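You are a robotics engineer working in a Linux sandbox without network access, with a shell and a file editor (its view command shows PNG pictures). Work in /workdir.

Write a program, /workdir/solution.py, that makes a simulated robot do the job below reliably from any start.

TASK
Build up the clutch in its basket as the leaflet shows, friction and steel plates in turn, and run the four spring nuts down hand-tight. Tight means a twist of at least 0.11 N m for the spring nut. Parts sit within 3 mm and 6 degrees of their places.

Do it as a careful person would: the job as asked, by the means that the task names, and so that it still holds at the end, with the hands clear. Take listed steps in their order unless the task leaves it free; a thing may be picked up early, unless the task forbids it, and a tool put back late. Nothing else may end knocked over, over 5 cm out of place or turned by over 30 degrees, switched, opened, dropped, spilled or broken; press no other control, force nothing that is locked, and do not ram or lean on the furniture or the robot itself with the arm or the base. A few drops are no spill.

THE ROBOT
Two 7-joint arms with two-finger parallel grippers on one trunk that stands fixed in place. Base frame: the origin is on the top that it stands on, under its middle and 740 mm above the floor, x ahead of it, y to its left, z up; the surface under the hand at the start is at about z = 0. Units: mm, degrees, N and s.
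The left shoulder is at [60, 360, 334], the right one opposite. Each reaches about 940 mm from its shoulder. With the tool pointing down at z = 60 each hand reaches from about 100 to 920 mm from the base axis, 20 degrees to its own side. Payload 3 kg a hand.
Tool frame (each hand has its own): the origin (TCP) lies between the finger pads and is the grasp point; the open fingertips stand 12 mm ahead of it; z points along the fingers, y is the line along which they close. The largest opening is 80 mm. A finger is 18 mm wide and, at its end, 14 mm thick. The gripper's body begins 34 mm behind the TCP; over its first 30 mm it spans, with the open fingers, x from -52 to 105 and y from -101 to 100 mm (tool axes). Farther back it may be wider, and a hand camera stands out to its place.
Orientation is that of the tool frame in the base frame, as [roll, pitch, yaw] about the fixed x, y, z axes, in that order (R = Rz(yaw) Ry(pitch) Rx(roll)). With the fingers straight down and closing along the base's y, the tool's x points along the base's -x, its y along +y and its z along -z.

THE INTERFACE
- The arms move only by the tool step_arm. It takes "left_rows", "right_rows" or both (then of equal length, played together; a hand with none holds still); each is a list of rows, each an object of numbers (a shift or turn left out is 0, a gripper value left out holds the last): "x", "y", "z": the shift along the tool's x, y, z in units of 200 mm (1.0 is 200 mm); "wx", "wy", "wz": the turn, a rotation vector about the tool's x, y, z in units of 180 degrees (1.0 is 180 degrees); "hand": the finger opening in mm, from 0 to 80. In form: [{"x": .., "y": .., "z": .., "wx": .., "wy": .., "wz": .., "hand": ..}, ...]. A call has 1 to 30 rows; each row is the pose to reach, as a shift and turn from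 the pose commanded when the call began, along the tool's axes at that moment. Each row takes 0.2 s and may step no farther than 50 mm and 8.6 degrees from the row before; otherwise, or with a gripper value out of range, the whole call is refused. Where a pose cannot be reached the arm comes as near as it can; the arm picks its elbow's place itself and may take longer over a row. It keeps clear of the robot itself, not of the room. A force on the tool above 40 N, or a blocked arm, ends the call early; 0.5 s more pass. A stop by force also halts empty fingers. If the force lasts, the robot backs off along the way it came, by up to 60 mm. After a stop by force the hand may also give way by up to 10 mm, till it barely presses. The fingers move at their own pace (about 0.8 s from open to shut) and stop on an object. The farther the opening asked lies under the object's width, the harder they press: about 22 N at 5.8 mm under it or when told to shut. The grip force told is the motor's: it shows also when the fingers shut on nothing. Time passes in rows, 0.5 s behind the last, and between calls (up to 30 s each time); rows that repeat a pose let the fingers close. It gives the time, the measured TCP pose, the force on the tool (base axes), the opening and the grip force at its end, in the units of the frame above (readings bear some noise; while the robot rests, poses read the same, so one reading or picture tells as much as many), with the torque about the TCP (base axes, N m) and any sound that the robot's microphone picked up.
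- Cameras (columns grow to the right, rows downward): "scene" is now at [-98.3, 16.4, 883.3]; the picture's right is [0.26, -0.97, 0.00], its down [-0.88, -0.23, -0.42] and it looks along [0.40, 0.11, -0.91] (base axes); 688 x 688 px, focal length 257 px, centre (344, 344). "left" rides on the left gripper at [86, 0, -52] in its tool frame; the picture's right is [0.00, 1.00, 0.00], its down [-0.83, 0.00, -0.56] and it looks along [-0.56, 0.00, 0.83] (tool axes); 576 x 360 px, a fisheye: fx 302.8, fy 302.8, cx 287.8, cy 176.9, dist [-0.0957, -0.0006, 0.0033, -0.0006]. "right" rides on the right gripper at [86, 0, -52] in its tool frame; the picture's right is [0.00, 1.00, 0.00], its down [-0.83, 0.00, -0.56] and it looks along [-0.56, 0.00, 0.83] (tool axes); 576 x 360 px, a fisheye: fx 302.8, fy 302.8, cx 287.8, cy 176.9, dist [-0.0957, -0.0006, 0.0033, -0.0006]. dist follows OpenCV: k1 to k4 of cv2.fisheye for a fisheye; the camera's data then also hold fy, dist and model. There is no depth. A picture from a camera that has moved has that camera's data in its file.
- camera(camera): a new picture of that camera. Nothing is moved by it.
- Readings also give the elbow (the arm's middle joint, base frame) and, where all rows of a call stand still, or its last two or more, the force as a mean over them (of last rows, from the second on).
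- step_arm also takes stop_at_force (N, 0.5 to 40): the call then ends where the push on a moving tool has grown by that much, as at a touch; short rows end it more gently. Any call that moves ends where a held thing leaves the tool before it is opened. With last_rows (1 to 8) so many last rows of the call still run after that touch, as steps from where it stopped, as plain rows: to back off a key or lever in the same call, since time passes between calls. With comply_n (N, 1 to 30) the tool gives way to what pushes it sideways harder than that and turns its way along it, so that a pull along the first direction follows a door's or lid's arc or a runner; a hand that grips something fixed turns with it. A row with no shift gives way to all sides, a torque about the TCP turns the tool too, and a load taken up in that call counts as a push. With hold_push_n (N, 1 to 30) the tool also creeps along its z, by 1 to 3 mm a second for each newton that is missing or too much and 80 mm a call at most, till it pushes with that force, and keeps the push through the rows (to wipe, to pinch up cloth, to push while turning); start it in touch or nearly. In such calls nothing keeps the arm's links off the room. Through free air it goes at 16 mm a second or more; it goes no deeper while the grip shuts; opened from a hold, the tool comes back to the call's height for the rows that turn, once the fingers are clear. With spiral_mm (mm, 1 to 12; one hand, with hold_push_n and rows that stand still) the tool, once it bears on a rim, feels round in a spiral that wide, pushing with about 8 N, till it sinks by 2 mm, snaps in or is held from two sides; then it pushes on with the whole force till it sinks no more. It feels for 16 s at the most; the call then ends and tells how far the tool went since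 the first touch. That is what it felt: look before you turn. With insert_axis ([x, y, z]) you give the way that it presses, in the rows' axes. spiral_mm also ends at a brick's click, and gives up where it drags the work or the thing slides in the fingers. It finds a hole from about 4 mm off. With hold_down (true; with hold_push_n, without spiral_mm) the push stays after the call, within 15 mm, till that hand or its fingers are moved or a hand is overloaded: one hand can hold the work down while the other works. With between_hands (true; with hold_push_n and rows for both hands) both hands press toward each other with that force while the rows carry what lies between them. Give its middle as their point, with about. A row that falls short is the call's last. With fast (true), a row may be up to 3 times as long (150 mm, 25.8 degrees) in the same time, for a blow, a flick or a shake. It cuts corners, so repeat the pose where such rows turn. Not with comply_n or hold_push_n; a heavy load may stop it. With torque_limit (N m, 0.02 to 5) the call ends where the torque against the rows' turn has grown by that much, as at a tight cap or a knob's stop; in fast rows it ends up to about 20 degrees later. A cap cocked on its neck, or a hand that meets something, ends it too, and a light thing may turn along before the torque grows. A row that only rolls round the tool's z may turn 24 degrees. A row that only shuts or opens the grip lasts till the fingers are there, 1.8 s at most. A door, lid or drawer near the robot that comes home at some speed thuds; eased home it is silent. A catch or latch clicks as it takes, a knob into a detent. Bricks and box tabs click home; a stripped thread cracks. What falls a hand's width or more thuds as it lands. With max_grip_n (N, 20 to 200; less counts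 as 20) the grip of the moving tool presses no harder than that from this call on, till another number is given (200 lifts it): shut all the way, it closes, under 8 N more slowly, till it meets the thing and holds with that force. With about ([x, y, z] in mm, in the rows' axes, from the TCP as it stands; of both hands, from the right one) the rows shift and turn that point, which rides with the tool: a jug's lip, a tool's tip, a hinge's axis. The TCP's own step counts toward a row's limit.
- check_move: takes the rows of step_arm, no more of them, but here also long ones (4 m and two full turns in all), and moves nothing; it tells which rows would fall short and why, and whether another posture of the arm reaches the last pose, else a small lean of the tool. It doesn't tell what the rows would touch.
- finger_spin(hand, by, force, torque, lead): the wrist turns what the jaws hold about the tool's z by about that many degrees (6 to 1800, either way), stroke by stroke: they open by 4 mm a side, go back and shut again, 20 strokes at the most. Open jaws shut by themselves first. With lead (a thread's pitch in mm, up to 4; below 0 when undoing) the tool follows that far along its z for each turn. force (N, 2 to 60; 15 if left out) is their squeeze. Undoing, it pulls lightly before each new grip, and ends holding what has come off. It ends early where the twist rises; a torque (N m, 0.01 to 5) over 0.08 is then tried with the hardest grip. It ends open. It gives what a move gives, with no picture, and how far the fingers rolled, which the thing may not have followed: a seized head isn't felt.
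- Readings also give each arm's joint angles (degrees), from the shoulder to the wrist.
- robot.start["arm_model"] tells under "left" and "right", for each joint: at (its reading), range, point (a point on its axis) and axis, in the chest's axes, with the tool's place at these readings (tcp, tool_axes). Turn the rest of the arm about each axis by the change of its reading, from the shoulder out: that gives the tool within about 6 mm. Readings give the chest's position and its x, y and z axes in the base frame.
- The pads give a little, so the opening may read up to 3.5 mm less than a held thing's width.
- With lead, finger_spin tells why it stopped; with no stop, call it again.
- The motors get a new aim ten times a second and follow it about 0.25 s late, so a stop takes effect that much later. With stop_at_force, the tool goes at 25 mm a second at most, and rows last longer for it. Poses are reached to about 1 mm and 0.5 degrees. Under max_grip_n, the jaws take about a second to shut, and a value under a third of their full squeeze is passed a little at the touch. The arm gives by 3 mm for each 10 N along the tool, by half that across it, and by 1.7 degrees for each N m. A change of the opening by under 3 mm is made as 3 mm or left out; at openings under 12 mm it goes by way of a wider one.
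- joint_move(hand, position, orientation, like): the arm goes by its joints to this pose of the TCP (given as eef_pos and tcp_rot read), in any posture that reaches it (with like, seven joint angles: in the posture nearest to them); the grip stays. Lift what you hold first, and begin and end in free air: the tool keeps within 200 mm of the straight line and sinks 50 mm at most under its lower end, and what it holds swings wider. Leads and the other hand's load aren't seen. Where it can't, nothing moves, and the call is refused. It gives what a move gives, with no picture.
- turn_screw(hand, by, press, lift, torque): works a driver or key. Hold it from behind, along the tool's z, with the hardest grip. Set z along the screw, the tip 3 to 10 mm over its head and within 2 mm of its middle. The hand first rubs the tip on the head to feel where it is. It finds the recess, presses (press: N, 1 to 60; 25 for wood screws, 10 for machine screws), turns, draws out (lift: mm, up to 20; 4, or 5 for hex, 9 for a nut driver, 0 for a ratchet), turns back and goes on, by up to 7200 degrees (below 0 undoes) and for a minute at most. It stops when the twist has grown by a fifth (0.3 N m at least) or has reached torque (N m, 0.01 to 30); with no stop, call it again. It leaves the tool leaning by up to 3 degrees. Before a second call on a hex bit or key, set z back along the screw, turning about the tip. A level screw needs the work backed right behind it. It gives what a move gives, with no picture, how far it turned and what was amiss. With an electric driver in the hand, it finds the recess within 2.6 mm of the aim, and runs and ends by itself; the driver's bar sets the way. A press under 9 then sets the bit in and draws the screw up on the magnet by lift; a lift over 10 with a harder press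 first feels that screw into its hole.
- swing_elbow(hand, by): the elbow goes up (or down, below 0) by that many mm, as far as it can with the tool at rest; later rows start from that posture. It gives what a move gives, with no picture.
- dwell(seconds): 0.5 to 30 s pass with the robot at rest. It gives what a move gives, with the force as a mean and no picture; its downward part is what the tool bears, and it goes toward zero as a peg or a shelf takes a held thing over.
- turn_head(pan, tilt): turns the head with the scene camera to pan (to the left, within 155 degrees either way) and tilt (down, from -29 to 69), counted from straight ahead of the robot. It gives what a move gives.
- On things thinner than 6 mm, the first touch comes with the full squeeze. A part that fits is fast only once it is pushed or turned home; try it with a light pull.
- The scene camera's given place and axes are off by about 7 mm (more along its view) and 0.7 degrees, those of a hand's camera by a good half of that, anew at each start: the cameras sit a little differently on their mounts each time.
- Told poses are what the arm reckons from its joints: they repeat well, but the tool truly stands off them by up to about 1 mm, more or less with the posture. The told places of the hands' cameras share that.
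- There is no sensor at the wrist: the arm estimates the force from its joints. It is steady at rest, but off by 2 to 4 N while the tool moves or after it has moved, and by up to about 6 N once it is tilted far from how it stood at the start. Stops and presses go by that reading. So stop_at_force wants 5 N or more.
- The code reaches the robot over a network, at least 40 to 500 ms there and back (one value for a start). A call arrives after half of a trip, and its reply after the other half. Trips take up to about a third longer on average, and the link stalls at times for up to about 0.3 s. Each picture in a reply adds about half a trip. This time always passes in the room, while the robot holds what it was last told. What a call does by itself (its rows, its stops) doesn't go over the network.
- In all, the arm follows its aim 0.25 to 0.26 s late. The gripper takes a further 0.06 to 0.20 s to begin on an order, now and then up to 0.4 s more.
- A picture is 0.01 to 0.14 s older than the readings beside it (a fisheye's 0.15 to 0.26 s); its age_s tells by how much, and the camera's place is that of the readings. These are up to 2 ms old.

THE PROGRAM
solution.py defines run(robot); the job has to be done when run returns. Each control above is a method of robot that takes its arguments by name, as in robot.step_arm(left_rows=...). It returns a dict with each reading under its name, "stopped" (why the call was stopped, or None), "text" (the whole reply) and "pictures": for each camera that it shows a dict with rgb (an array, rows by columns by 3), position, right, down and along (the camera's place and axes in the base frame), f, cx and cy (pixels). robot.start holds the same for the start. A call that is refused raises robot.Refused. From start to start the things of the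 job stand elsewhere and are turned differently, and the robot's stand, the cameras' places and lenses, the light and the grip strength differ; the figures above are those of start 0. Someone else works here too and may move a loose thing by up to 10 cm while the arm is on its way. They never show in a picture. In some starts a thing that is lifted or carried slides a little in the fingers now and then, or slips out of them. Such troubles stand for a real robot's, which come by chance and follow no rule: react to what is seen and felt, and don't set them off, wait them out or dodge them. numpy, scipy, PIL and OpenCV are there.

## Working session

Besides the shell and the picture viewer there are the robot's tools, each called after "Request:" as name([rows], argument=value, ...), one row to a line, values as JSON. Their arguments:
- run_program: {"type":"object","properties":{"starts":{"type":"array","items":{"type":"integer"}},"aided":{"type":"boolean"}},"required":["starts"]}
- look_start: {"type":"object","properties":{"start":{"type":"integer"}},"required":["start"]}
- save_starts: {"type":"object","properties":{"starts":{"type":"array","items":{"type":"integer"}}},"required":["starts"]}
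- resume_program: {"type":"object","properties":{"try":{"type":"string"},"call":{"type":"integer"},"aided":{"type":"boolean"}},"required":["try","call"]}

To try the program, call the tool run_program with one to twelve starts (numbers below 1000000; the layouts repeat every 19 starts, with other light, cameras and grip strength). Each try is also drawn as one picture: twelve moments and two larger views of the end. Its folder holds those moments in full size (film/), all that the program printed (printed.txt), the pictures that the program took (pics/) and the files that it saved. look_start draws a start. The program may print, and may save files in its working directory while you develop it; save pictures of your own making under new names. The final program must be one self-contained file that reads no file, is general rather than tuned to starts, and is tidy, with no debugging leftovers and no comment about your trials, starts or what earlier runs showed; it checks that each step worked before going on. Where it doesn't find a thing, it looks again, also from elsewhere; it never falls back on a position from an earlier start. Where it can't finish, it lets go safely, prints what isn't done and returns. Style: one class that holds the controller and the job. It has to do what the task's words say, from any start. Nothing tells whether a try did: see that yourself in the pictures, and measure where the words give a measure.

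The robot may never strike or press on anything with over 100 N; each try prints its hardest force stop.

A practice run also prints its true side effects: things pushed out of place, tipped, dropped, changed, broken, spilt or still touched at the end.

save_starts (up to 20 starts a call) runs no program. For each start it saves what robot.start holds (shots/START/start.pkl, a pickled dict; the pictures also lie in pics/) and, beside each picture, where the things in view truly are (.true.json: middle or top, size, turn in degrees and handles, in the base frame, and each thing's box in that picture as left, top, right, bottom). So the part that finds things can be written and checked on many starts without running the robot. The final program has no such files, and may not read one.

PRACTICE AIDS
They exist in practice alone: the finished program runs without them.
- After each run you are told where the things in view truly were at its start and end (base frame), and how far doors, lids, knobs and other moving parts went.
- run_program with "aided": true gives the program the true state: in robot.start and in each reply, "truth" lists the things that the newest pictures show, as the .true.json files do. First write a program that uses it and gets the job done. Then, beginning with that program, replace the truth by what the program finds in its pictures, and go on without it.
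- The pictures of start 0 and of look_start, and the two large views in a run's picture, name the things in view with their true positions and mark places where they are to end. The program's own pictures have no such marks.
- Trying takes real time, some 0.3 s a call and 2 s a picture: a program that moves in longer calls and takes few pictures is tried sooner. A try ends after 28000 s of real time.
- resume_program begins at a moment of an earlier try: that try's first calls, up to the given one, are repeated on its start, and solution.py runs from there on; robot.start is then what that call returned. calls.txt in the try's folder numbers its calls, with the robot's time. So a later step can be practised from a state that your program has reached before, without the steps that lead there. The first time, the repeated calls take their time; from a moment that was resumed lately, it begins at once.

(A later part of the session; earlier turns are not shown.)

```bash
cd /workdir; wc -l src/*.py clutch.py; cat solution.py; cat devrun.py; cat src/a_geometry.py src/b_parts.py
```

```text
    88 src/a_geometry.py
   137 src/b_parts.py
   161 src/c_pictures.py
   113 src/d_room.py
   323 src/e_job.py
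   493 src/f_work.py
  1315 clutch.py
  2630 total
import sys
sys.path.insert(0,'/workdir')
import devrun,probe5
def run(robot): devrun.run(robot,resume='027_start34/job_320.pkl',hook=probe5.hook)
"""Development wrapper: traces the job into log.txt, pickles its state, resumes from a pickle."""
import sys,os,pickle,time,traceback,resource,json
sys.path.insert(0,'/workdir')
import numpy as np
import clutch
from clutch import *
cv2.setNumThreads(1)
np.set_printoptions(precision=2,suppress=True,linewidth=220)
LOG=None
def log(*a): print(*a,file=LOG,flush=True)
NAMES={'thrust washer':'washer','clutch hub':'hub','lifter plate':'lifter','clutch spring':'spring','release bearing':'bearing','push pin':'pin','spring nut':'nut'}
def short(v):
    if isinstance(v,np.ndarray) and v.shape==(4,4):
        if v[2,2]<-0.3 and abs(v[2,1])<0.3: return '<%.1f %.1f %.1f yaw %.1f tilt %.1f>'%(*v[:3,3],heading(v),180-lean(v))
        return '<%.2f %.2f %.2f yaw %.1f lean %.1f ax %.2f %.2f>'%(*v[:3,3],heading(v),lean(v),*v[:2,2])
    if isinstance(v,Record):
        if hasattr(v,'rgb'): return 'view%s'%getattr(v,'n','')
        if hasattr(v,'slabs'): return 'part'
        return '{'+' '.join('%s=%s'%(k,short(x)) for k,x in vars(v).items() if k not in('body','votes','place','entry','on','play','opening','yaw'))+'}'
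    if isinstance(v,(list,tuple)): return '['+', '.join(map(short,v))+']' if len(v)<7 else '[..%d]'%len(v)
    if isinstance(v,np.ndarray) and v.size>20: return 'array'
    if isinstance(v,(float,np.floating)): return '%.2f'%v
    return str(v)
class Spy:
    def __init__(s,robot,n=0): s.r=robot; s.start=robot.start; s.Refused=robot.Refused; s.n=n; s.truth=[]; s.t=0
    def __getattr__(s,name):
        def call(**kw):
            s.n+=1
            try: r=getattr(s.r,name)(**kw)
            except s.Refused as e: log('   #%d'%s.n,name,'REFUSED',e); raise
            s.t=r.get('time_s',s.t)
            if r.get('truth'): s.truth=r['truth']
            h='left' if 'left_rows' in kw or kw.get('hand')=='left' else 'right'
            extra={k:v for k,v in r.items() if not k.startswith(('left_','right_','chest','head','text','time','pict','stopped','truth')) and 'joints allow' not in k and k!='stops so far'}
            if name=='check_move':
                if 'every row' not in r['text']: log('   #%d check'%s.n,str(extra)[:330])
            elif name=='finger_spin': log('   #%d t%.0f'%(s.n,s.t),'spin',r[h+'_eef_pos'],r[h+'_tcp_rot'],'F',r[h+'_contact_force'],'M',r[h+'_wrist_torque'],'w',r[h+'_grip_width'],r['stopped'],extra)
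            elif name!='camera' and (r['stopped'] or extra or name!='step_arm' or len(kw)>1 or (len(kw[h+'_rows'])==1 and 'hand' in kw[h+'_rows'][0])):
                log('   #%d t%.0f'%(s.n,s.t),name[:6],h[0],r[h+'_eef_pos'],'F',r[h+'_contact_force'],'M',r[h+'_wrist_torque'],'w',r[h+'_grip_width'],r[h+'_grip_force'],('aim '+short(s.job.aim[h])) if 0 else '',str(r['stopped'] or '').replace('the force on the tool changed by as much as was asked; the commanded pose now lies on the row\'s line, as far along as the tool got','FORCE')[:260],str(extra)[:300] if extra else '')
            return r
        return call
class Dev(ClutchJob):
    def look(s,hand):
        v=super().look(hand); v.n=s.robot.n
        pickle.dump(dict(n=v.n,hand=hand,eye=v.eye,width=s.width(hand),tool=s.told(hand),mount=numbers(s.mount[hand]),position=v.position,truth=s.robot.truth,load=s.load and Record(**{k:x for k,x in vars(s.load).items() if k!='body'}),fitted=s.fitted,site=s.seen_site.get(hand),loose=s.loose),open('looks.pkl','ab'))
        return v
    def truth(s,kind,T):
        c=[t for t in s.robot.truth if NAMES.get(t['name'],t['name'])==kind]
        if c: t=min(c,key=lambda t:np.linalg.norm(t['centre']-T[:3,3])); log('      truth',kind,t['centre'],t['yaw'],t['tilt'])
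    def work_on(s,step):
        pickle.dump({k:v for k,v in vars(s).items() if k not in('robot','state','floor') and not callable(v)},open('job_%d.pkl'%s.robot.n,'wb'))
        log('== step',len(s.fitted),step.kind,'call',s.robot.n,'t %.0f cpu %.0f'%(s.robot.t,time.process_time()))
        if len(s.fitted)>s.stop_after: raise RuntimeError('dev stop')
        return super().work_on(step)
    def notice(s,view,wanted=None):
        old=list(s.loose); super().notice(view,wanted)
        for t in s.loose:
            if t is wanted or not any(t is o for o in old): log('   seen' if t is wanted else '   new',short(view),short(t))
        for o in old:
            if not any(t is o for t in s.loose): log('   gone',short(view),short(o))
        if wanted: s.truth(wanted.kind,wanted.pose)
    def sight_assembly(s,view,kind,placed,*a,**k):
        r=super().sight_assembly(view,kind,placed,*a,**k); S=s.seen_site[view.hand]
        log('   sight',short(view),'moved',np.round(numbers(inverse(pose(*placed[:3,3]))@r.pose@inverse(placed)@pose(*placed[:3,3])),1),short(r.pose),r.shares,'site %.1f %.1f %.1f %.1f'%(*S[:3,3],heading(S)),*['%s %.1f %.1f %.1f'%(t.kind,*t.pose[:2,3],wrap(heading(t.pose),90)) for t in s.fitted if t.kind in('hub','lifter')]); s.truth(kind,r.pose); return r
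    def park(s,hand):
        if hand not in s.parked: log('   park',hand,np.round(s.state[hand+'_joint angles']))
        super().park(hand)
def traced(name):
    f=getattr(Dev,name)
    def g(s,*a,**k):
        r=f(s,*a,**k); log('  ',name,' '.join(short(x) for x in a if isinstance(x,str)),'->',short(r)); return r
    setattr(Dev,name,g)
for n in 'plan plan_clearing has_slid pick measure_hold insert solve_mount find_basket lower tighten sits perched take_again settle'.split():
    if hasattr(Dev,n): traced(n)
def run(robot,resume=None,stop_after=99,hook=None):
    global LOG
    LOG=open('log.txt','w')
    j=Dev(Spy(robot,int(resume.split('_')[-1][:-4]) if resume else 0)) if not resume or 'arm_model' in robot.start else None
    if resume:
        j=Dev.__new__(Dev); vars(j).update(pickle.load(open('/workdir/runs/'+resume,'rb'))); j.robot=Spy(robot,int(resume.split('_')[-1][:-4])); j.floor=np.zeros(MAP_SIZE,np.float32)
        keep=j.fitted,j.seen_site; j.set_site(j.site); j.fitted,j.seen_site=keep
        j.state=robot.start if 'left_eef_pos' in robot.start else j.robot.dwell(seconds=0.5)
    j.stop_after=stop_after
    try: (hook or Dev.run)(j)
    except Exception: log(traceback.format_exc()); print(traceback.format_exc()[-700:])
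    if getattr(j.robot,'truth',None): log('END',[(t['name'],t['centre'],t['yaw'],t['tilt']) for t in j.robot.truth])
    print('fitted',len(j.fitted)-1,'calls',j.robot.n,'t %.0f cpu %.0f mem %d'%(j.robot.t,time.process_time(),resource.getrusage(0).ru_maxrss/1024))
"""Builds up a motorcycle clutch in its basket with two arms and their hand cameras (units: mm, degrees, N)."""
from contextlib import suppress
from itertools import product
from types import SimpleNamespace as Record

import cv2
import numpy as np
from scipy.ndimage import gaussian_filter1d, maximum_filter
from scipy.spatial.transform import Rotation


# ---------------------------------------------------------------- poses (4 x 4 matrices)

def pose(x=0.0, y=0.0, z=0.0, rx=0.0, ry=0.0, rz=0.0):
    """A shift and a rotation vector as one matrix."""
    T = np.eye(4)
    T[:3, :3] = cv2.Rodrigues(np.radians([float(rx), ry, rz]))[0]
    T[:3, 3] = x, y, z
    return T


def numbers(T):
    """The six numbers that pose() makes T of."""
    return np.r_[T[:3, 3], Rotation.from_matrix(T[:3, :3]).as_rotvec(degrees=True)]


def inverse(T):
    return np.linalg.inv(T)


def carry(T, points):
    return np.asarray(points, float) @ T[:3, :3].T + T[:3, 3]


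def nudged(T, *change, **named):
    """T shifted, and turned about its own origin, along the axes of the frame that it is given in."""
    moved = pose(*change, **named)
    moved[:3, :3] = moved[:3, :3] @ T[:3, :3]
    moved[:3, 3] += T[:3, 3]
    return moved


def heading(T):
    """The turn about the vertical, read from the y axis, which stays level when T is pitched."""
    return np.degrees(np.arctan2(-T[0, 1], T[1, 1]))


def lean(T):
    return np.degrees(np.arccos(np.clip(T[2, 2], -1, 1)))


def lying(T):
    return 45 < lean(T) < 135


def facing(T):
    """The turn about the vertical of a resting part: that of its axis if it lies."""
    return np.degrees(np.arctan2(T[1, 2], T[0, 2])) if lying(T) else heading(T)


def apart(A, B):
    return np.hypot(*(A[:2, 3] - B[:2, 3]))


def wrap(angle, period=360.0):
    return (angle + period / 2) % period - period / 2


def line(poses, pace):
    """Steps of at most pace mm and 8 degrees from pose to pose."""
    path = []
    for first, last in zip(poses, poses[1:]):
        change = numbers(inverse(first) @ last)
        count = int(max(np.linalg.norm(change[:3]) / pace, np.linalg.norm(change[3:]) / 8)) + 1
        path += [first @ pose(*change * (i + 1) / count) for i in range(count)]
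    return path


def tool(x, y, z, yaw=0.0, pitch=0.0):
    """A hand that points down; with pitch its fingers swing toward its camera's side."""
    return pose(x, y, z, rz=yaw) @ pose(ry=pitch + 180)


def backed(T, rise):
    """A hand drawn up from its work and, if it is pitched, half way backward."""
    return nudged(T, *rise * T[:2, 2] / (T[2, 2] - 1), rise)


# ---------------------------------------------------------------- the parts

def shape(radius, *layers, **facts):
    """Stacks layers (z0, z1, outline test[, edges seen: t top, b bottom, s sides]) to a solid with its edges.

    The layers' heights count from the part's foot, its frame lies half way up.
    """
    cell, spacing, height = 0.1 + 0.05 * (radius > 45), 0.6 + radius / 50, max(layer[1] for layer in layers)
    half = int(radius / cell) + 12
    x, y = np.meshgrid(*[np.arange(-half, half + 1, dtype=np.float32) * cell] * 2)
    r, angle = np.hypot(x, y), np.arctan2(y, x)
    eighth, quarter = wrap(angle, np.pi / 4), wrap(angle - np.pi / 4, np.pi / 2)
    g = Record(r=r, square=np.maximum(abs(x), abs(y)), along8=r * np.cos(eighth), across8=abs(r * np.sin(eighth)),
               along4=r * np.cos(quarter), across4=abs(r * np.sin(quarter)))
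    g.post = np.hypot(g.along4 - POST_CIRCLE, g.across4)
    part = Record(radius=radius, height=height, cell=cell, half=half, slabs=[], walls=[], **facts)
    points, tangents = [], []
    for z0, z1, test, *seen in layers:
        z0, z1, seen, solid = z0 - height / 2, z1 - height / 2, seen[0] if seen else 'tbs', np.uint8(test(g))
        if z1 > z0:
            part.slabs.append((z0, z1, cv2.erode(solid, np.ones((3, 3))) > 0))
        for chain in cv2.findContours(solid, cv2.RETR_LIST, cv2.CHAIN_APPROX_NONE)[0]:
            line = gaussian_filter1d((chain[:, 0] - half) * cell, 2, axis=0, mode='wrap')
            ahead, behind = np.roll(line, -5, 0) - line, line - np.roll(line, 5, 0)
            way = (ahead + behind) / np.linalg.norm(ahead + behind, axis=1, keepdims=True)
            bend = abs(wrap(np.arctan2(*ahead.T) - np.arctan2(*behind.T), 2 * np.pi))
            length = np.cumsum(np.linalg.norm(line - np.roll(line, 1, 0), axis=1))
            picks = np.searchsorted(length, np.arange(0, length[-1], spacing))
            picks = picks[bend[picks] < 0.4]
            for z in [z0] * ('b' in seen) + [z1] * ('t' in seen):
                points.append(np.c_[line[picks], np.full(len(picks), z)])
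                tangents.append(np.c_[way[picks], np.zeros(len(picks))])
            if 's' in seen and z1 - z0 > 2.5:
                corner = (bend > 0.7) & (bend >= np.roll(bend, 1)) & (bend > np.roll(bend, -1))
                smooth = gaussian_filter1d(way, 6, axis=0, mode='wrap')
                part.walls.append((line, smooth, corner, bend < 0.4, np.arange(z0 + 1, z1 - 0.5, spacing)))
    part.points, part.tangents = np.vstack(points), np.vstack(tangents)
    return part


POST_CIRCLE = 26.0
# period: the turn after which a part looks the same (0: round); tint: its log red/green, log blue/green and
# log brightness against its surroundings, between the radii of band; proof: how well tint and edges together
# must match before a blot in a picture counts as this part.
PARTS = {
    'basket': shape(
        76, (9, 25.5, lambda g: g.square < 70, 't'), (25.5, 42.4, lambda g: g.r < 63, 't'),
        (42.4, 67.5, lambda g: (g.r > 56.8) & (g.r < 63) & (g.across8 > 7.9)),
        (67.5, 70.8, lambda g: (g.r > 59.2) & (g.r < 62.1) & (g.across8 > 10.3), 't'),
        (42.4, 59, lambda g: g.square < 7.25, 'ts'), (59, 61, lambda g: g.square < 5.2, 't'),
        period=90, tint=(-0.47, 0.13, -0.4), band=(68, 88)),
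    'hub': shape(
        55, (0, 3, lambda g: g.r < 55, 'tb'), (3, 15.2, lambda g: (g.r < 38.4) & (g.square > 7.3), 't'),
        (3, 13, lambda g: (g.r < 41.2) & (g.r > 37) & (g.across8 > 4.5)), (15.2, 41.8, lambda g: g.post < 5.6),
        (41.8, 56, lambda g: g.post < 3, 's'), (56, 58.5, lambda g: g.post < 2, 't'),
        period=90, tint=(-0.13, 0.23, 0), band=(0, 55), proof=0.85),
    'pressure plate': shape(
        55.5, (0, 3.8, lambda g: (g.r < 55.3) & (g.post > 6.3), 'tb'), (3.8, 15.8, lambda g: g.r < 13.2),
        period=90, tint=(-0.18, 0.29, 0), band=(0, 55), proof=0.95),
    'friction plate': shape(
        64, (0, 2.3, lambda g: ((g.r < 55.45) | (g.along8 < 63.4) & (g.across8 < 6.3)) & (g.r > 43), 't'),
        (2.3, 3, lambda g: (g.r < 55) & (g.r > 43.5), ''),
        period=45, tint=(0.16, 0, -0.19), band=(43, 55), proof=0.7),
    'steel plate': shape(
        55.5, (0, 1, lambda g: (g.r < 55.5) & ((g.r > 42.1) | (g.along8 > 39) & (g.across8 < 3)), 't'),
        (1, 1.8, lambda g: (g.r < 55) & (g.r > 42.6), ''),
        period=45, tint=(-0.19, 0.33, 0), band=(42, 55), proof=1.05),
    'lifter': shape(
        36, (0, 4.4, lambda g: ((g.r < 16.4) | (g.along4 < 35) & (g.across4 < 9) & (g.along4 + g.across4 < 40))
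             & (g.post > 3.5) & (g.r > 5.9), 'tb'),
        (4.4, 9.2, lambda g: (g.r < 16.4) & (g.r > 14.2), 't'),
        period=90, tint=(0, -0.39, 0), band=(0, 35), proof=0.65),
    'washer': shape(
        19, (0, 3, lambda g: (g.r < 19) & (g.r > 10.4), 'tb'),
        period=0, tint=(0.03, -0.46, 0), band=(10, 19), proof=0.75),
    'bearing': shape(
        13, (0, 8.8, lambda g: (g.r < 13) & (g.r > 5.4)), (8.8, 8.8, lambda g: (g.r < 11) & (g.r > 7.5), 't'),
        period=0, tint=(-0.25, 0.5, 0), band=(0, 13), proof=0.8),
    'spring': shape(
        9, (0, 24, lambda g: (g.r < 8.95) & (g.r > 6.5)),
        period=0, tint=(0.73, 0.11, -0.9), band=(0, 10), proof=0.75),
    'pin': shape(
        8, (0, 7.6, lambda g: g.r < 4.2, 'bs'), (7.6, 16, lambda g: g.r < 7.9), (16, 18, lambda g: g.r < 6.5, 't'),
        period=0, tint=(0.07, -0.64, 0), band=(0, 8), proof=0.7),
    'nut': shape(
        8, (0, 2.4, lambda g: g.r < 6.5, 'b'), (2.4, 15, lambda g: (g.r < 7.9) & (g.r > 3.3)),
        period=0, tint=(-0.1, 0.16, -0.65), band=(0, 8), proof=0.7)}


def ways(kind):
    """The turns in which a part may rest on a level top: upright and, if it is slim, lying or upside down."""
    part = PARTS[kind]
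    found = [pose(rz=yaw) for yaw in np.arange(0, max(part.period, 1), 280 / part.radius)]
    if part.height > 1.5 * part.radius:
        found += [pose(rz=yaw) @ pose(ry=90) for yaw in range(0, 180 if kind == 'spring' else 360, 20)]
        found += [pose(ry=180)] * (kind != 'spring')
    return found


def foot(part, T):
    """The height of the part's lowest point."""
    return T[2, 3] - abs(T[2, 2]) * part.height / 2 - np.hypot(*T[:2, 2]) * part.radius


def blocked(part, points, eye):
    """Which points the part hides from the eye (all in the part's own frame)."""
    ray = eye - points
    reach = np.linalg.norm(ray, axis=1)
    ray /= reach[:, None]
    nearest, span = -np.sum(points * ray, axis=1), part.radius + part.height / 2
    first, last = np.maximum(nearest - span, 0.4), np.minimum(nearest + span, reach)
    rise = np.where(abs(ray[:, 2]) < 1e-4, 1e-4, ray[:, 2])
    hidden = np.zeros(len(points), bool)
    for z0, z1, solid in part.slabs:
        a, b = (z0 + 0.1 - points[:, 2]) / rise, (z1 - 0.1 - points[:, 2]) / rise
        a, b = np.maximum(np.minimum(a, b), first), np.minimum(np.maximum(a, b), last)
        ask = np.flatnonzero((b > a) & ~hidden)
        t = a[ask, None] + (b - a)[ask, None] * np.linspace(0, 1, 16)
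        cells = np.rint((points[ask, None, :2] + t[..., None] * ray[ask, None, :2]) / part.cell).astype(int)
        cells = np.clip(cells + part.half, 0, 2 * part.half)
        hidden[ask] = solid[cells[..., 1], cells[..., 0]].any(axis=1)
    return hidden


def edges(part, eye):
    """Points and directions of the part's edges and outlines that the eye sees."""
    points, tangents = [part.points], [part.tangents]
    for line, way, corner, even, heights in part.walls:
        facing = np.sign(way[:, 0] * (eye[1] - line[:, 1]) - way[:, 1] * (eye[0] - line[:, 0]))
        feet = line[corner | even & (facing != np.roll(facing, 1))]
        points.append(np.c_[np.repeat(feet, len(heights), 0), np.tile(heights, len(feet))])
        tangents.append(np.tile([0, 0, 1.0], (len(feet) * len(heights), 1)))
    points, tangents = np.vstack(points), np.vstack(tangents)
    seen = ~blocked(part, points, eye)
    return points[seen], tangents[seen]
```

```bash
cd /workdir; cat src/c_pictures.py src/d_room.py
```

```text
# ---------------------------------------------------------------- pictures

def prepare(picture, camera, opening):
    """A hand camera's picture with its colour slopes, in units of the grain, where the hand is not in the way."""
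    view = Record(**picture, told=np.eye(4))
    u, _, vt = np.linalg.svd(np.array([view.right, view.down, view.along], float).T)
    view.told[:3, :3], view.told[:3, 3] = u @ vt, view.position
    height, width = view.rgb.shape[:2]
    column, row = np.meshgrid(np.arange(width) - view.cx, np.arange(height) - view.cy)
    view.valid = np.uint8((np.hypot(column, row) < 0.91 * view.f) & (row < 0.6 * view.f - 0.15 * abs(column)))
    view.valid[[0, 1, -2, -1]] = view.valid[:, [0, 1, -2, -1]] = 0
    for side in (-1, 1):
        corners = [(x, side * (opening / 2 + y), z) for x in (-10, 10) for y, z in FINGER_PROFILE]
        pixels = project(view, carry(inverse(camera), corners))
        cv2.fillConvexPoly(view.valid, cv2.convexHull(np.int32(pixels)), 0)
    view.smooth = cv2.GaussianBlur(view.rgb.astype(np.float32), (0, 0), 0.7)
    channels = view.smooth @ np.float32([[1, 1, 0.5], [1.5, -1, 0.5], [0.5, 0, -1]])
    dx, dy = (cv2.Scharr(channels, cv2.CV_32F, *order) for order in ((1, 0), (0, 1)))
    grain = np.maximum(np.percentile(np.hypot(dx, dy)[view.valid > 0], 40, axis=0), 16)
    view.dx, view.dy = dx, dy = [np.float32(d / grain * view.valid[..., None]) for d in (dx, dy)]
    doubled = np.stack([np.sum(dx * dx - dy * dy, -1), np.sum(2 * dx * dy, -1)], -1)
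    view.grain = cv2.GaussianBlur(doubled / (np.sum(dx * dx + dy * dy, -1, keepdims=True) + 30), (0, 0), 0.8)
    return view


def project(view, points):
    """Pixels of points that are given in the camera's frame."""
    x, y, z = np.moveaxis(points, -1, 0)
    r = np.maximum(np.hypot(x, y), 1e-6)
    angle = np.arctan2(r, z)
    bent = np.where(angle < 1.4, angle * np.polyval([*view.dist[::-1], 1], angle * angle), 9) / r
    return np.stack([x * bent * view.f + view.cx, y * bent * view.fy + view.cy], -1)


def sample(image, pixels, blend=cv2.INTER_LINEAR):
    """The image's values at any array of pixels."""
    flat = np.float32(pixels).reshape(-1, 2)
    padded = np.zeros((len(flat) // 256 + 1, 256, 2), np.float32)
    padded.reshape(-1, 2)[:len(flat)] = flat
    values = cv2.remap(image, padded, None, blend).reshape(-1, *image.shape[2:])
    return values[:len(flat)].reshape(*pixels.shape[:-1], *image.shape[2:])


def in_sight(view, points, others=()):
    """Which points (camera's frame) lie in the picture and not behind the other (part, pose) pairs."""
    seen = sample(view.valid, project(view, points), cv2.INTER_NEAREST) > 0
    for other, placed in others:
        there = inverse(placed)
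        seen[seen] = ~blocked(other, carry(there, points[seen]), there[:3, 3])
    return seen


def pixels_and_normals(view, placed, points, tangents):
    pixels = project(view, carry(placed, points))
    way = project(view, carry(placed, points + 0.1 * tangents)) - pixels
    return pixels, way[:, ::-1] * [1, -1] / np.maximum(np.linalg.norm(way, axis=1, keepdims=True), 1e-9)


def crossings(view, pixels, normals, reach):
    """The places and strengths of the picture's edges along each normal."""
    steps = np.arange(-reach - 1, reach + 1.1, 0.5)
    line = pixels[:, None] + steps[:, None] * normals[:, None]
    dx, dy, (nx, ny) = sample(view.dx, line), sample(view.dy, line), np.float32(normals.T[..., None, None])
    across, along = np.sum((dx * nx + dy * ny) ** 2, -1), np.sum((dy * nx - dx * ny) ** 2, -1)
    level = gaussian_filter1d(np.sqrt(across), 1.0, axis=1)
    before, here, after = level[:, :-2], level[:, 1:-1], level[:, 2:]
    peak = (here > before) & (here >= after)
    places = steps[1:-1] + 0.25 * (after - before) / np.where(peak, 2 * here - before - after, np.inf)
    strength = np.maximum(across - 2 * along, 0) / (across + along + 12)
    return places, peak * strength[:, 1:-1] * (0.5 + 0.5 * here / (here.max(1, keepdims=True) + 1e-6))


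def fit(sights, spread, reach=3.0):
    """Finds the numbers x that lay edges best on pictures.

    sights: (view, part, x -> the part's pose in the camera's frame, solids in the way) for each sight;
    spread: how far each number may be expected from 0; reach: how many pixels the edges may be off at first.
    Gives x and, for each sight, the share of its edges that lie on the picture's.
    """
    x = np.zeros(len(spread))
    for blurs in ((reach, reach / 1.5, reach / 2.2), (max(reach / 3, 1.0), 0.8), (0.6, 0.6)):
        found = []
        for view, part, placed, others in sights:
            T = placed(x)
            points, tangents = edges(part, inverse(T)[:3, 3])
            seen = in_sight(view, carry(T, points), others)
            points = points[seen]
            pixels, normals = pixels_and_normals(view, T, points, tangents[seen])
            places, strength = crossings(view, pixels, normals, 2.5 * blurs[0])
            slope = np.zeros((len(points), len(x)))
            for i, step in enumerate(np.eye(len(x)) * 0.05):
                moved = placed(x + step)
                if not np.array_equal(moved, T):
                    slope[:, i] = np.sum((project(view, carry(moved, points)) - pixels) * normals, 1) / 0.05
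            found.append((slope, places + (slope @ x)[:, None], strength))
        for blur in np.repeat(blurs, 4):
            matrix, vector, shares = np.diag(1 / np.square(spread)), np.zeros(len(x)), []
            for slope, places, strength in found:
                weight = strength * np.exp(-0.5 * ((places - (slope @ x)[:, None]) / blur) ** 2)
                shares.append(np.minimum(weight.sum(1), 1).sum() / max(len(weight), 20))
                weight /= (weight.sum(1, keepdims=True) + 0.25) * blur ** 2 * 2
                matrix += slope.T @ (slope * weight.sum(1, keepdims=True))
                vector += slope.T @ np.sum(weight * places, 1)
            x = np.linalg.solve(matrix, vector)
    return x, np.array(shares)


def refine(view, part, placed, spread, reach=2.5, others=()):
    """The share of fitting edges and the pose (base frame) of one part that is near a given pose."""
    x, shares = fit([(view, part, lambda x: view.eye @ nudged(placed, *x), [(o, view.eye @ T) for o, T in others])],
                    spread, reach)
    return shares[0], nudged(placed, *x)


def match(view, part, placed, reach, rise=(0,), stride=1.6):
    """Slides the part's edges over the picture, reach mm either way; gives the best score and its pose."""
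    T = view.eye @ placed
    points, tangents = edges(part, inverse(T)[:3, 3])
    points, tangents = (a[::len(points) // 130 + 1] for a in (points, tangents))
    nx, ny = pixels_and_normals(view, T, points, tangents)[1].T
    steps = np.linspace(-reach, reach, 2 * int(reach * view.f / np.linalg.norm(T[:3, 3]) / stride) + 3)
    shifts = np.stack(np.meshgrid(steps, steps, rise), -1).reshape(-1, 3)
    points, grain, scores = np.float32(carry(T, points)), np.c_[nx * nx - ny * ny, 2 * nx * ny], []
    for some in np.array_split(np.float32(shifts @ view.eye[:3, :3].T), len(shifts) // 400 + 1):
        scores.extend(np.mean(np.sum(sample(view.grain, project(view, points + some[:, None])) * grain, -1), 1))
    return max(scores), nudged(placed, *shifts[np.argmax(scores)])


def ground(view, level=15.0, cell=2.0):
    """The picture as a map of a level plane: its points, where it is known, and its tints against the surroundings."""
    camera = inverse(view.eye)
    half = min(1.1 * camera[2, 3] + 130, 400)
    steps = np.arange(-half, half, cell)
    points = np.stack(np.meshgrid(camera[0, 3] + steps, camera[1, 3] + steps, [level]), -1)[:, :, 0]
    pixels = project(view, carry(view.eye, points))
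    known = sample(view.valid, pixels, cv2.INTER_NEAREST) > 0
    known &= np.linalg.norm(points - camera[:3, 3], axis=-1) < 2.2 * (camera[2, 3] - level) + 20
    tints = np.log(sample(view.smooth, pixels) + 6) @ np.float32([[1, 0, 0], [-1, -1, 1], [0, 1, 0]])
    tints = np.where(known[..., None], tints - np.median(tints[known], 0), 0)
    coded = np.uint8(np.clip(tints * [100, 100, 50] + 128, 0, 255))
    near, far = ((cv2.medianBlur(coded, int(span / cell) | 1) - 128.0) / [100, 100, 50] for span in (60, 240))
    return Record(points=points, known=known, cell=cell, fine=tints - near, coarse=tints - far)


def seeds(plane, part, free):
    """The free places of a ground map whose tint suits the part, best first."""
    tint, weights = np.array(part.tint), np.array([1, 1, 0.08])
    contrast = plane.coarse if part.band[1] - part.band[0] > 30 or part.radius > 70 else plane.fine
    amount = contrast @ (tint * weights) / (tint ** 2 @ weights)
    stray = np.sqrt((contrast - amount[..., None] * tint) ** 2 @ weights / (tint ** 2 @ weights))
    likeness = np.float32(np.clip(np.minimum(amount, 1.5) - 0.7 * stray, 0, 1) * (plane.known & free))
    inner, outer = part.band
    steps = np.arange(-(outer // plane.cell) - 6, outer // plane.cell + 7) * plane.cell
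    r = np.hypot(*np.meshgrid(steps, steps))
    band, around = (r >= inner) & (r <= outer), (r > outer + 4) & (r < outer + 12) | (r < inner - 6)
    response = cv2.filter2D(likeness, -1, band / band.sum() - around / around.sum(), borderType=cv2.BORDER_CONSTANT)
    peaks = (response == maximum_filter(response, int(outer * 1.5 / plane.cell) | 1)) & (response > 0.12) & free
    order = np.argsort(-response[peaks])
    return plane.points[peaks][order], response[peaks][order]


# ---------------------------------------------------------------- the hand, the board and the leaflet's steps

def block(x0, x1, y0, y1, z0, z1, spacing):
    """Points on the faces of a box."""
    sides = [np.linspace(a, b, int((b - a) / spacing) + 2) for a, b in ((x0, x1), (y0, y1), (z0, z1))]
    grid = np.stack(np.meshgrid(*sides), -1)
    shell = np.ones(grid.shape[:3], bool)
    shell[1:-1, 1:-1, 1:-1] = False
    return grid[shell]


def hand_points(opening):
    finger = FINGER + [0, opening / 2, 0]
    return np.vstack([PALM, finger, finger * [1, -1, 1]])


def paint(heights, outline, top):
    """Raises a height map (1 mm cells) to top within the convex hull of some points."""
    hull = cv2.convexHull(np.int32(np.rint(outline[:, 1::-1] - MAP_CORNER[::-1])))
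    column, row, width, height = cv2.boundingRect(np.clip(hull, 0, np.array(heights.shape[::-1], np.int32) - 1))
    inside = cv2.fillConvexPoly(np.zeros((height, width), np.uint8), np.int32(hull - [column, row]), 1)
    window = heights[row:row + height, column:column + width]
    np.maximum(window, inside * np.float32(top), out=window)


def height_at(heights, points):
    cells = np.clip(np.rint(points[..., :2] - MAP_CORNER).astype(int), 0, np.array(heights.shape) - 1)
    return heights[cells[..., 0], cells[..., 1]]


def room(heights, placed, points):
    """How far the points of a placed body could sink before they touch the height map."""
    points = carry(placed, points)
    return np.min(points[:, 2] - height_at(heights, points))


def room_behind(heights, hand, points):
    """The least room that a hand has on its way back from a pose."""
    return min(room(heights, backed(hand, rise), points) for rise in (0, 15, 32, LOOK_HEIGHT)[:1 + 3 * (lean(hand) < 175)])


def widened(heights, margin):
    return cv2.dilate(heights, cv2.getStructuringElement(cv2.MORPH_ELLIPSE if margin < 6 else 0, (2 * margin + 1,) * 2))


def circle(x, y, radius):
    angles = np.linspace(0, 2 * np.pi, 32, endpoint=False)
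    return np.c_[x + radius * np.cos(angles), y + radius * np.sin(angles), 0 * angles]


TIP = 12.0
CAMERA = pose(86, 0, -51.6) @ pose(ry=-34.22) @ pose(rz=90)
FINGER_PROFILE = [(-1, 13), (14, 13), (-1, -8), (36, -34), (8, -34)]
FINGER = np.vstack([block(-9, 9, 0, 13.5, -5, TIP, 2.5), block(-10, 10, 2, 23, -19, -5, 4),
                    block(-11, 11, 8, 34, -34, -19, 4)])
PALM = np.vstack([block(-30, 30, -102, 102, -100, -32, 7), block(-52, -30, -22, 22, -85, -44, 7),
                  block(30, 105, -24, 24, -90, -50, 7), block(-55, 55, -55, 55, -270, -100, 14)])
# Points of the hand, and how far the robot keeps them from the middle of either arm's foot.
KEEP_OFF = [((0, 75, -67), 137), ((0, -75, -67), 137), ((77, 0, -65), 134), ((0, 0, -160), 160), ((0, 0, -32), 142)]
FOOT_HEIGHT = 86.0
MAP_CORNER, MAP_SIZE = np.array([-150, -750]), (950, 1550)

# The work board as seen from the basket's axis: boxes (x0, x1, y0, y1, top) and posts (x, y, radius, top).
BOARD, RACK, TRUNK = 9.0, 16.0, 900.0
RACKS = [(178, y) for y in (-320, -160, 0, 160, 320)]
BOXES = ([(-81, 260, -420, 420, BOARD), (245, 261, -420, 420, 20)]
         + [(x - 60, x + 60, y + side - 3, y + side + 3, RACK) for x, y in RACKS for side in (-27, 27)]
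         + [(43, 73, y - 2, y + 2, RACK) for y in (-139, -111)]
         + [(272 + rise * 0.38, 500, -250, 270, rise + 10) for rise in range(0, 280, 10)])
POSTS = [(13, y, 4.5, 17.2) for y in (-215, -270, -325, -380)] + [(73, -330, 11.5, 17.2)]
SMALL_PLACES = [(x, y, BOARD) for x in (95, 150) for y in range(-360, 361, 40)]
LARGE_PLACES = [(x, y, RACK) for x, y in RACKS] + [(35, y, BOARD) for y in range(-340, 341, 20)]

# How each part is held from above: height of the fingertips over its foot, how much higher they may go, the
# width gripped, the opening on the way there (a smaller one grips from inside) and the hand's turn against the basket.
GRIPS = {kind: Record(tips=tips, slack=slack, width=width, opening=opening, turn=turn)
         for kind, tips, slack, width, opening, turn in [
             ('washer', -1.5, 2.2, 38, 52, 0), ('hub', 28, 0, 62.7, 78, 45), ('pressure plate', 6, 4, 26.4, 42, 0),
             ('friction plate', -3.5, 4.2, 57, 42, 0), ('steel plate', -3.5, 4.2, 51.7, 37, 0),
             ('spring', 14.5, 3, 17.3, 31, 45), ('lifter', 0.8, 0.5, 70, 80, 45), ('nut', 7.5, 2.5, 16, 29, 45),
             ('bearing', 2.5, 2, 26, 39, 0), ('pin', 9.2, 2, 16, 29, 0)]}

# The leaflet's steps: the part, the part that locates it and its place on that, and three heights: of its foot when
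# seated, of what the foot has to clear on the way in, and of what the fingertips would come down on.
STUDS = [circle(0, 0, POST_CIRCLE)[i, :2] for i in (4, 20, 12, 28)]
STEPS = [Record(kind=kind, on=on, place=place, foot=foot, entry=entry, ledge=ledge)
         for kind, on, place, foot, entry, ledge in [
             ('washer', 'basket', (0, 0), 43.2, 61, 42.6), ('hub', 'basket', (0, 0), 46.2, 71, 62),
             ('friction plate', 'basket', (0, 0), 49.6, 73, 62), ('steel plate', 'hub', (0, 0), 52.7, 73, 62),
             ('friction plate', 'basket', (0, 0), 54.5, 73, 62), ('steel plate', 'hub', (0, 0), 57.5, 73, 62),
             ('friction plate', 'basket', (0, 0), 59.3, 73, 62), ('pressure plate', 'hub', (0, 0), 62.3, 105, 66),
             *[('spring', 'hub', stud, 66.1, 105, 78) for stud in STUDS], ('lifter', 'hub', (0, 0), 90.2, 105, 66),
             *[('nut', 'hub', stud, 94.6, 105, 99.6) for stud in STUDS],
             ('bearing', 'lifter', (0, 0), 94.6, 105, 99.6), ('pin', 'bearing', (0, 0), 95.8, 105, 103.5)]]
RINGS = 'friction plate', 'steel plate'
LIFTER_WAIST = 40.0
NUT_TORQUE, THREAD_PITCH, THREAD_LENGTH = 0.12, 1.0, 7.0
PITCHES = [0, 18, 30, 40, 47, 52, 57, -10, -20, -28, -33]
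LOOK_HEIGHT, ARRIVAL = 50.0, 116.0
HOLD_SPREAD = 0.4, 0.3, 0.3, 0.5, 0.5, 0.7

# Where a hand looks from: distance and bearing from its arm's base, height, the hand's turn and its pitch.
LOOKOUTS = {'right': [(330, 25, 170, 0, 40), (330, 72, 170, 0, 40), (560, 62, 190, 0, 34), (470, 35, 180, 0, 34)],
            'left': [(330, 30, 190, 0, 50), (310, -18, 190, 0, 48), (420, -12, 180, 0, 30)]}
MORE_LOOKOUTS = {'right': [(310, 50, 120, 0, 30), (400, 10, 150, 0, 20), (420, 50, 140, 0, 25), (340, 45, 190, 0, 55),
                           (340, 66, 190, 0, 50), (420, 20, 190, -70, 40), (400, 45, 190, 80, 40),
                           (600, 50, 200, 0, 10)],
                 'left': [(400, 20, 190, 0, 45), (380, 5, 190, 80, 40), (480, -45, 190, -70, 40), (460, 18, 190, 0, 10),
                          (340, -45, 190, 0, 45)]}
PARKS = {'right': (400, -13, 350, 13, 0), 'left': (416, 35, 400, 35, 0)}
MIRROR = {'right': 1, 'left': -1}
```

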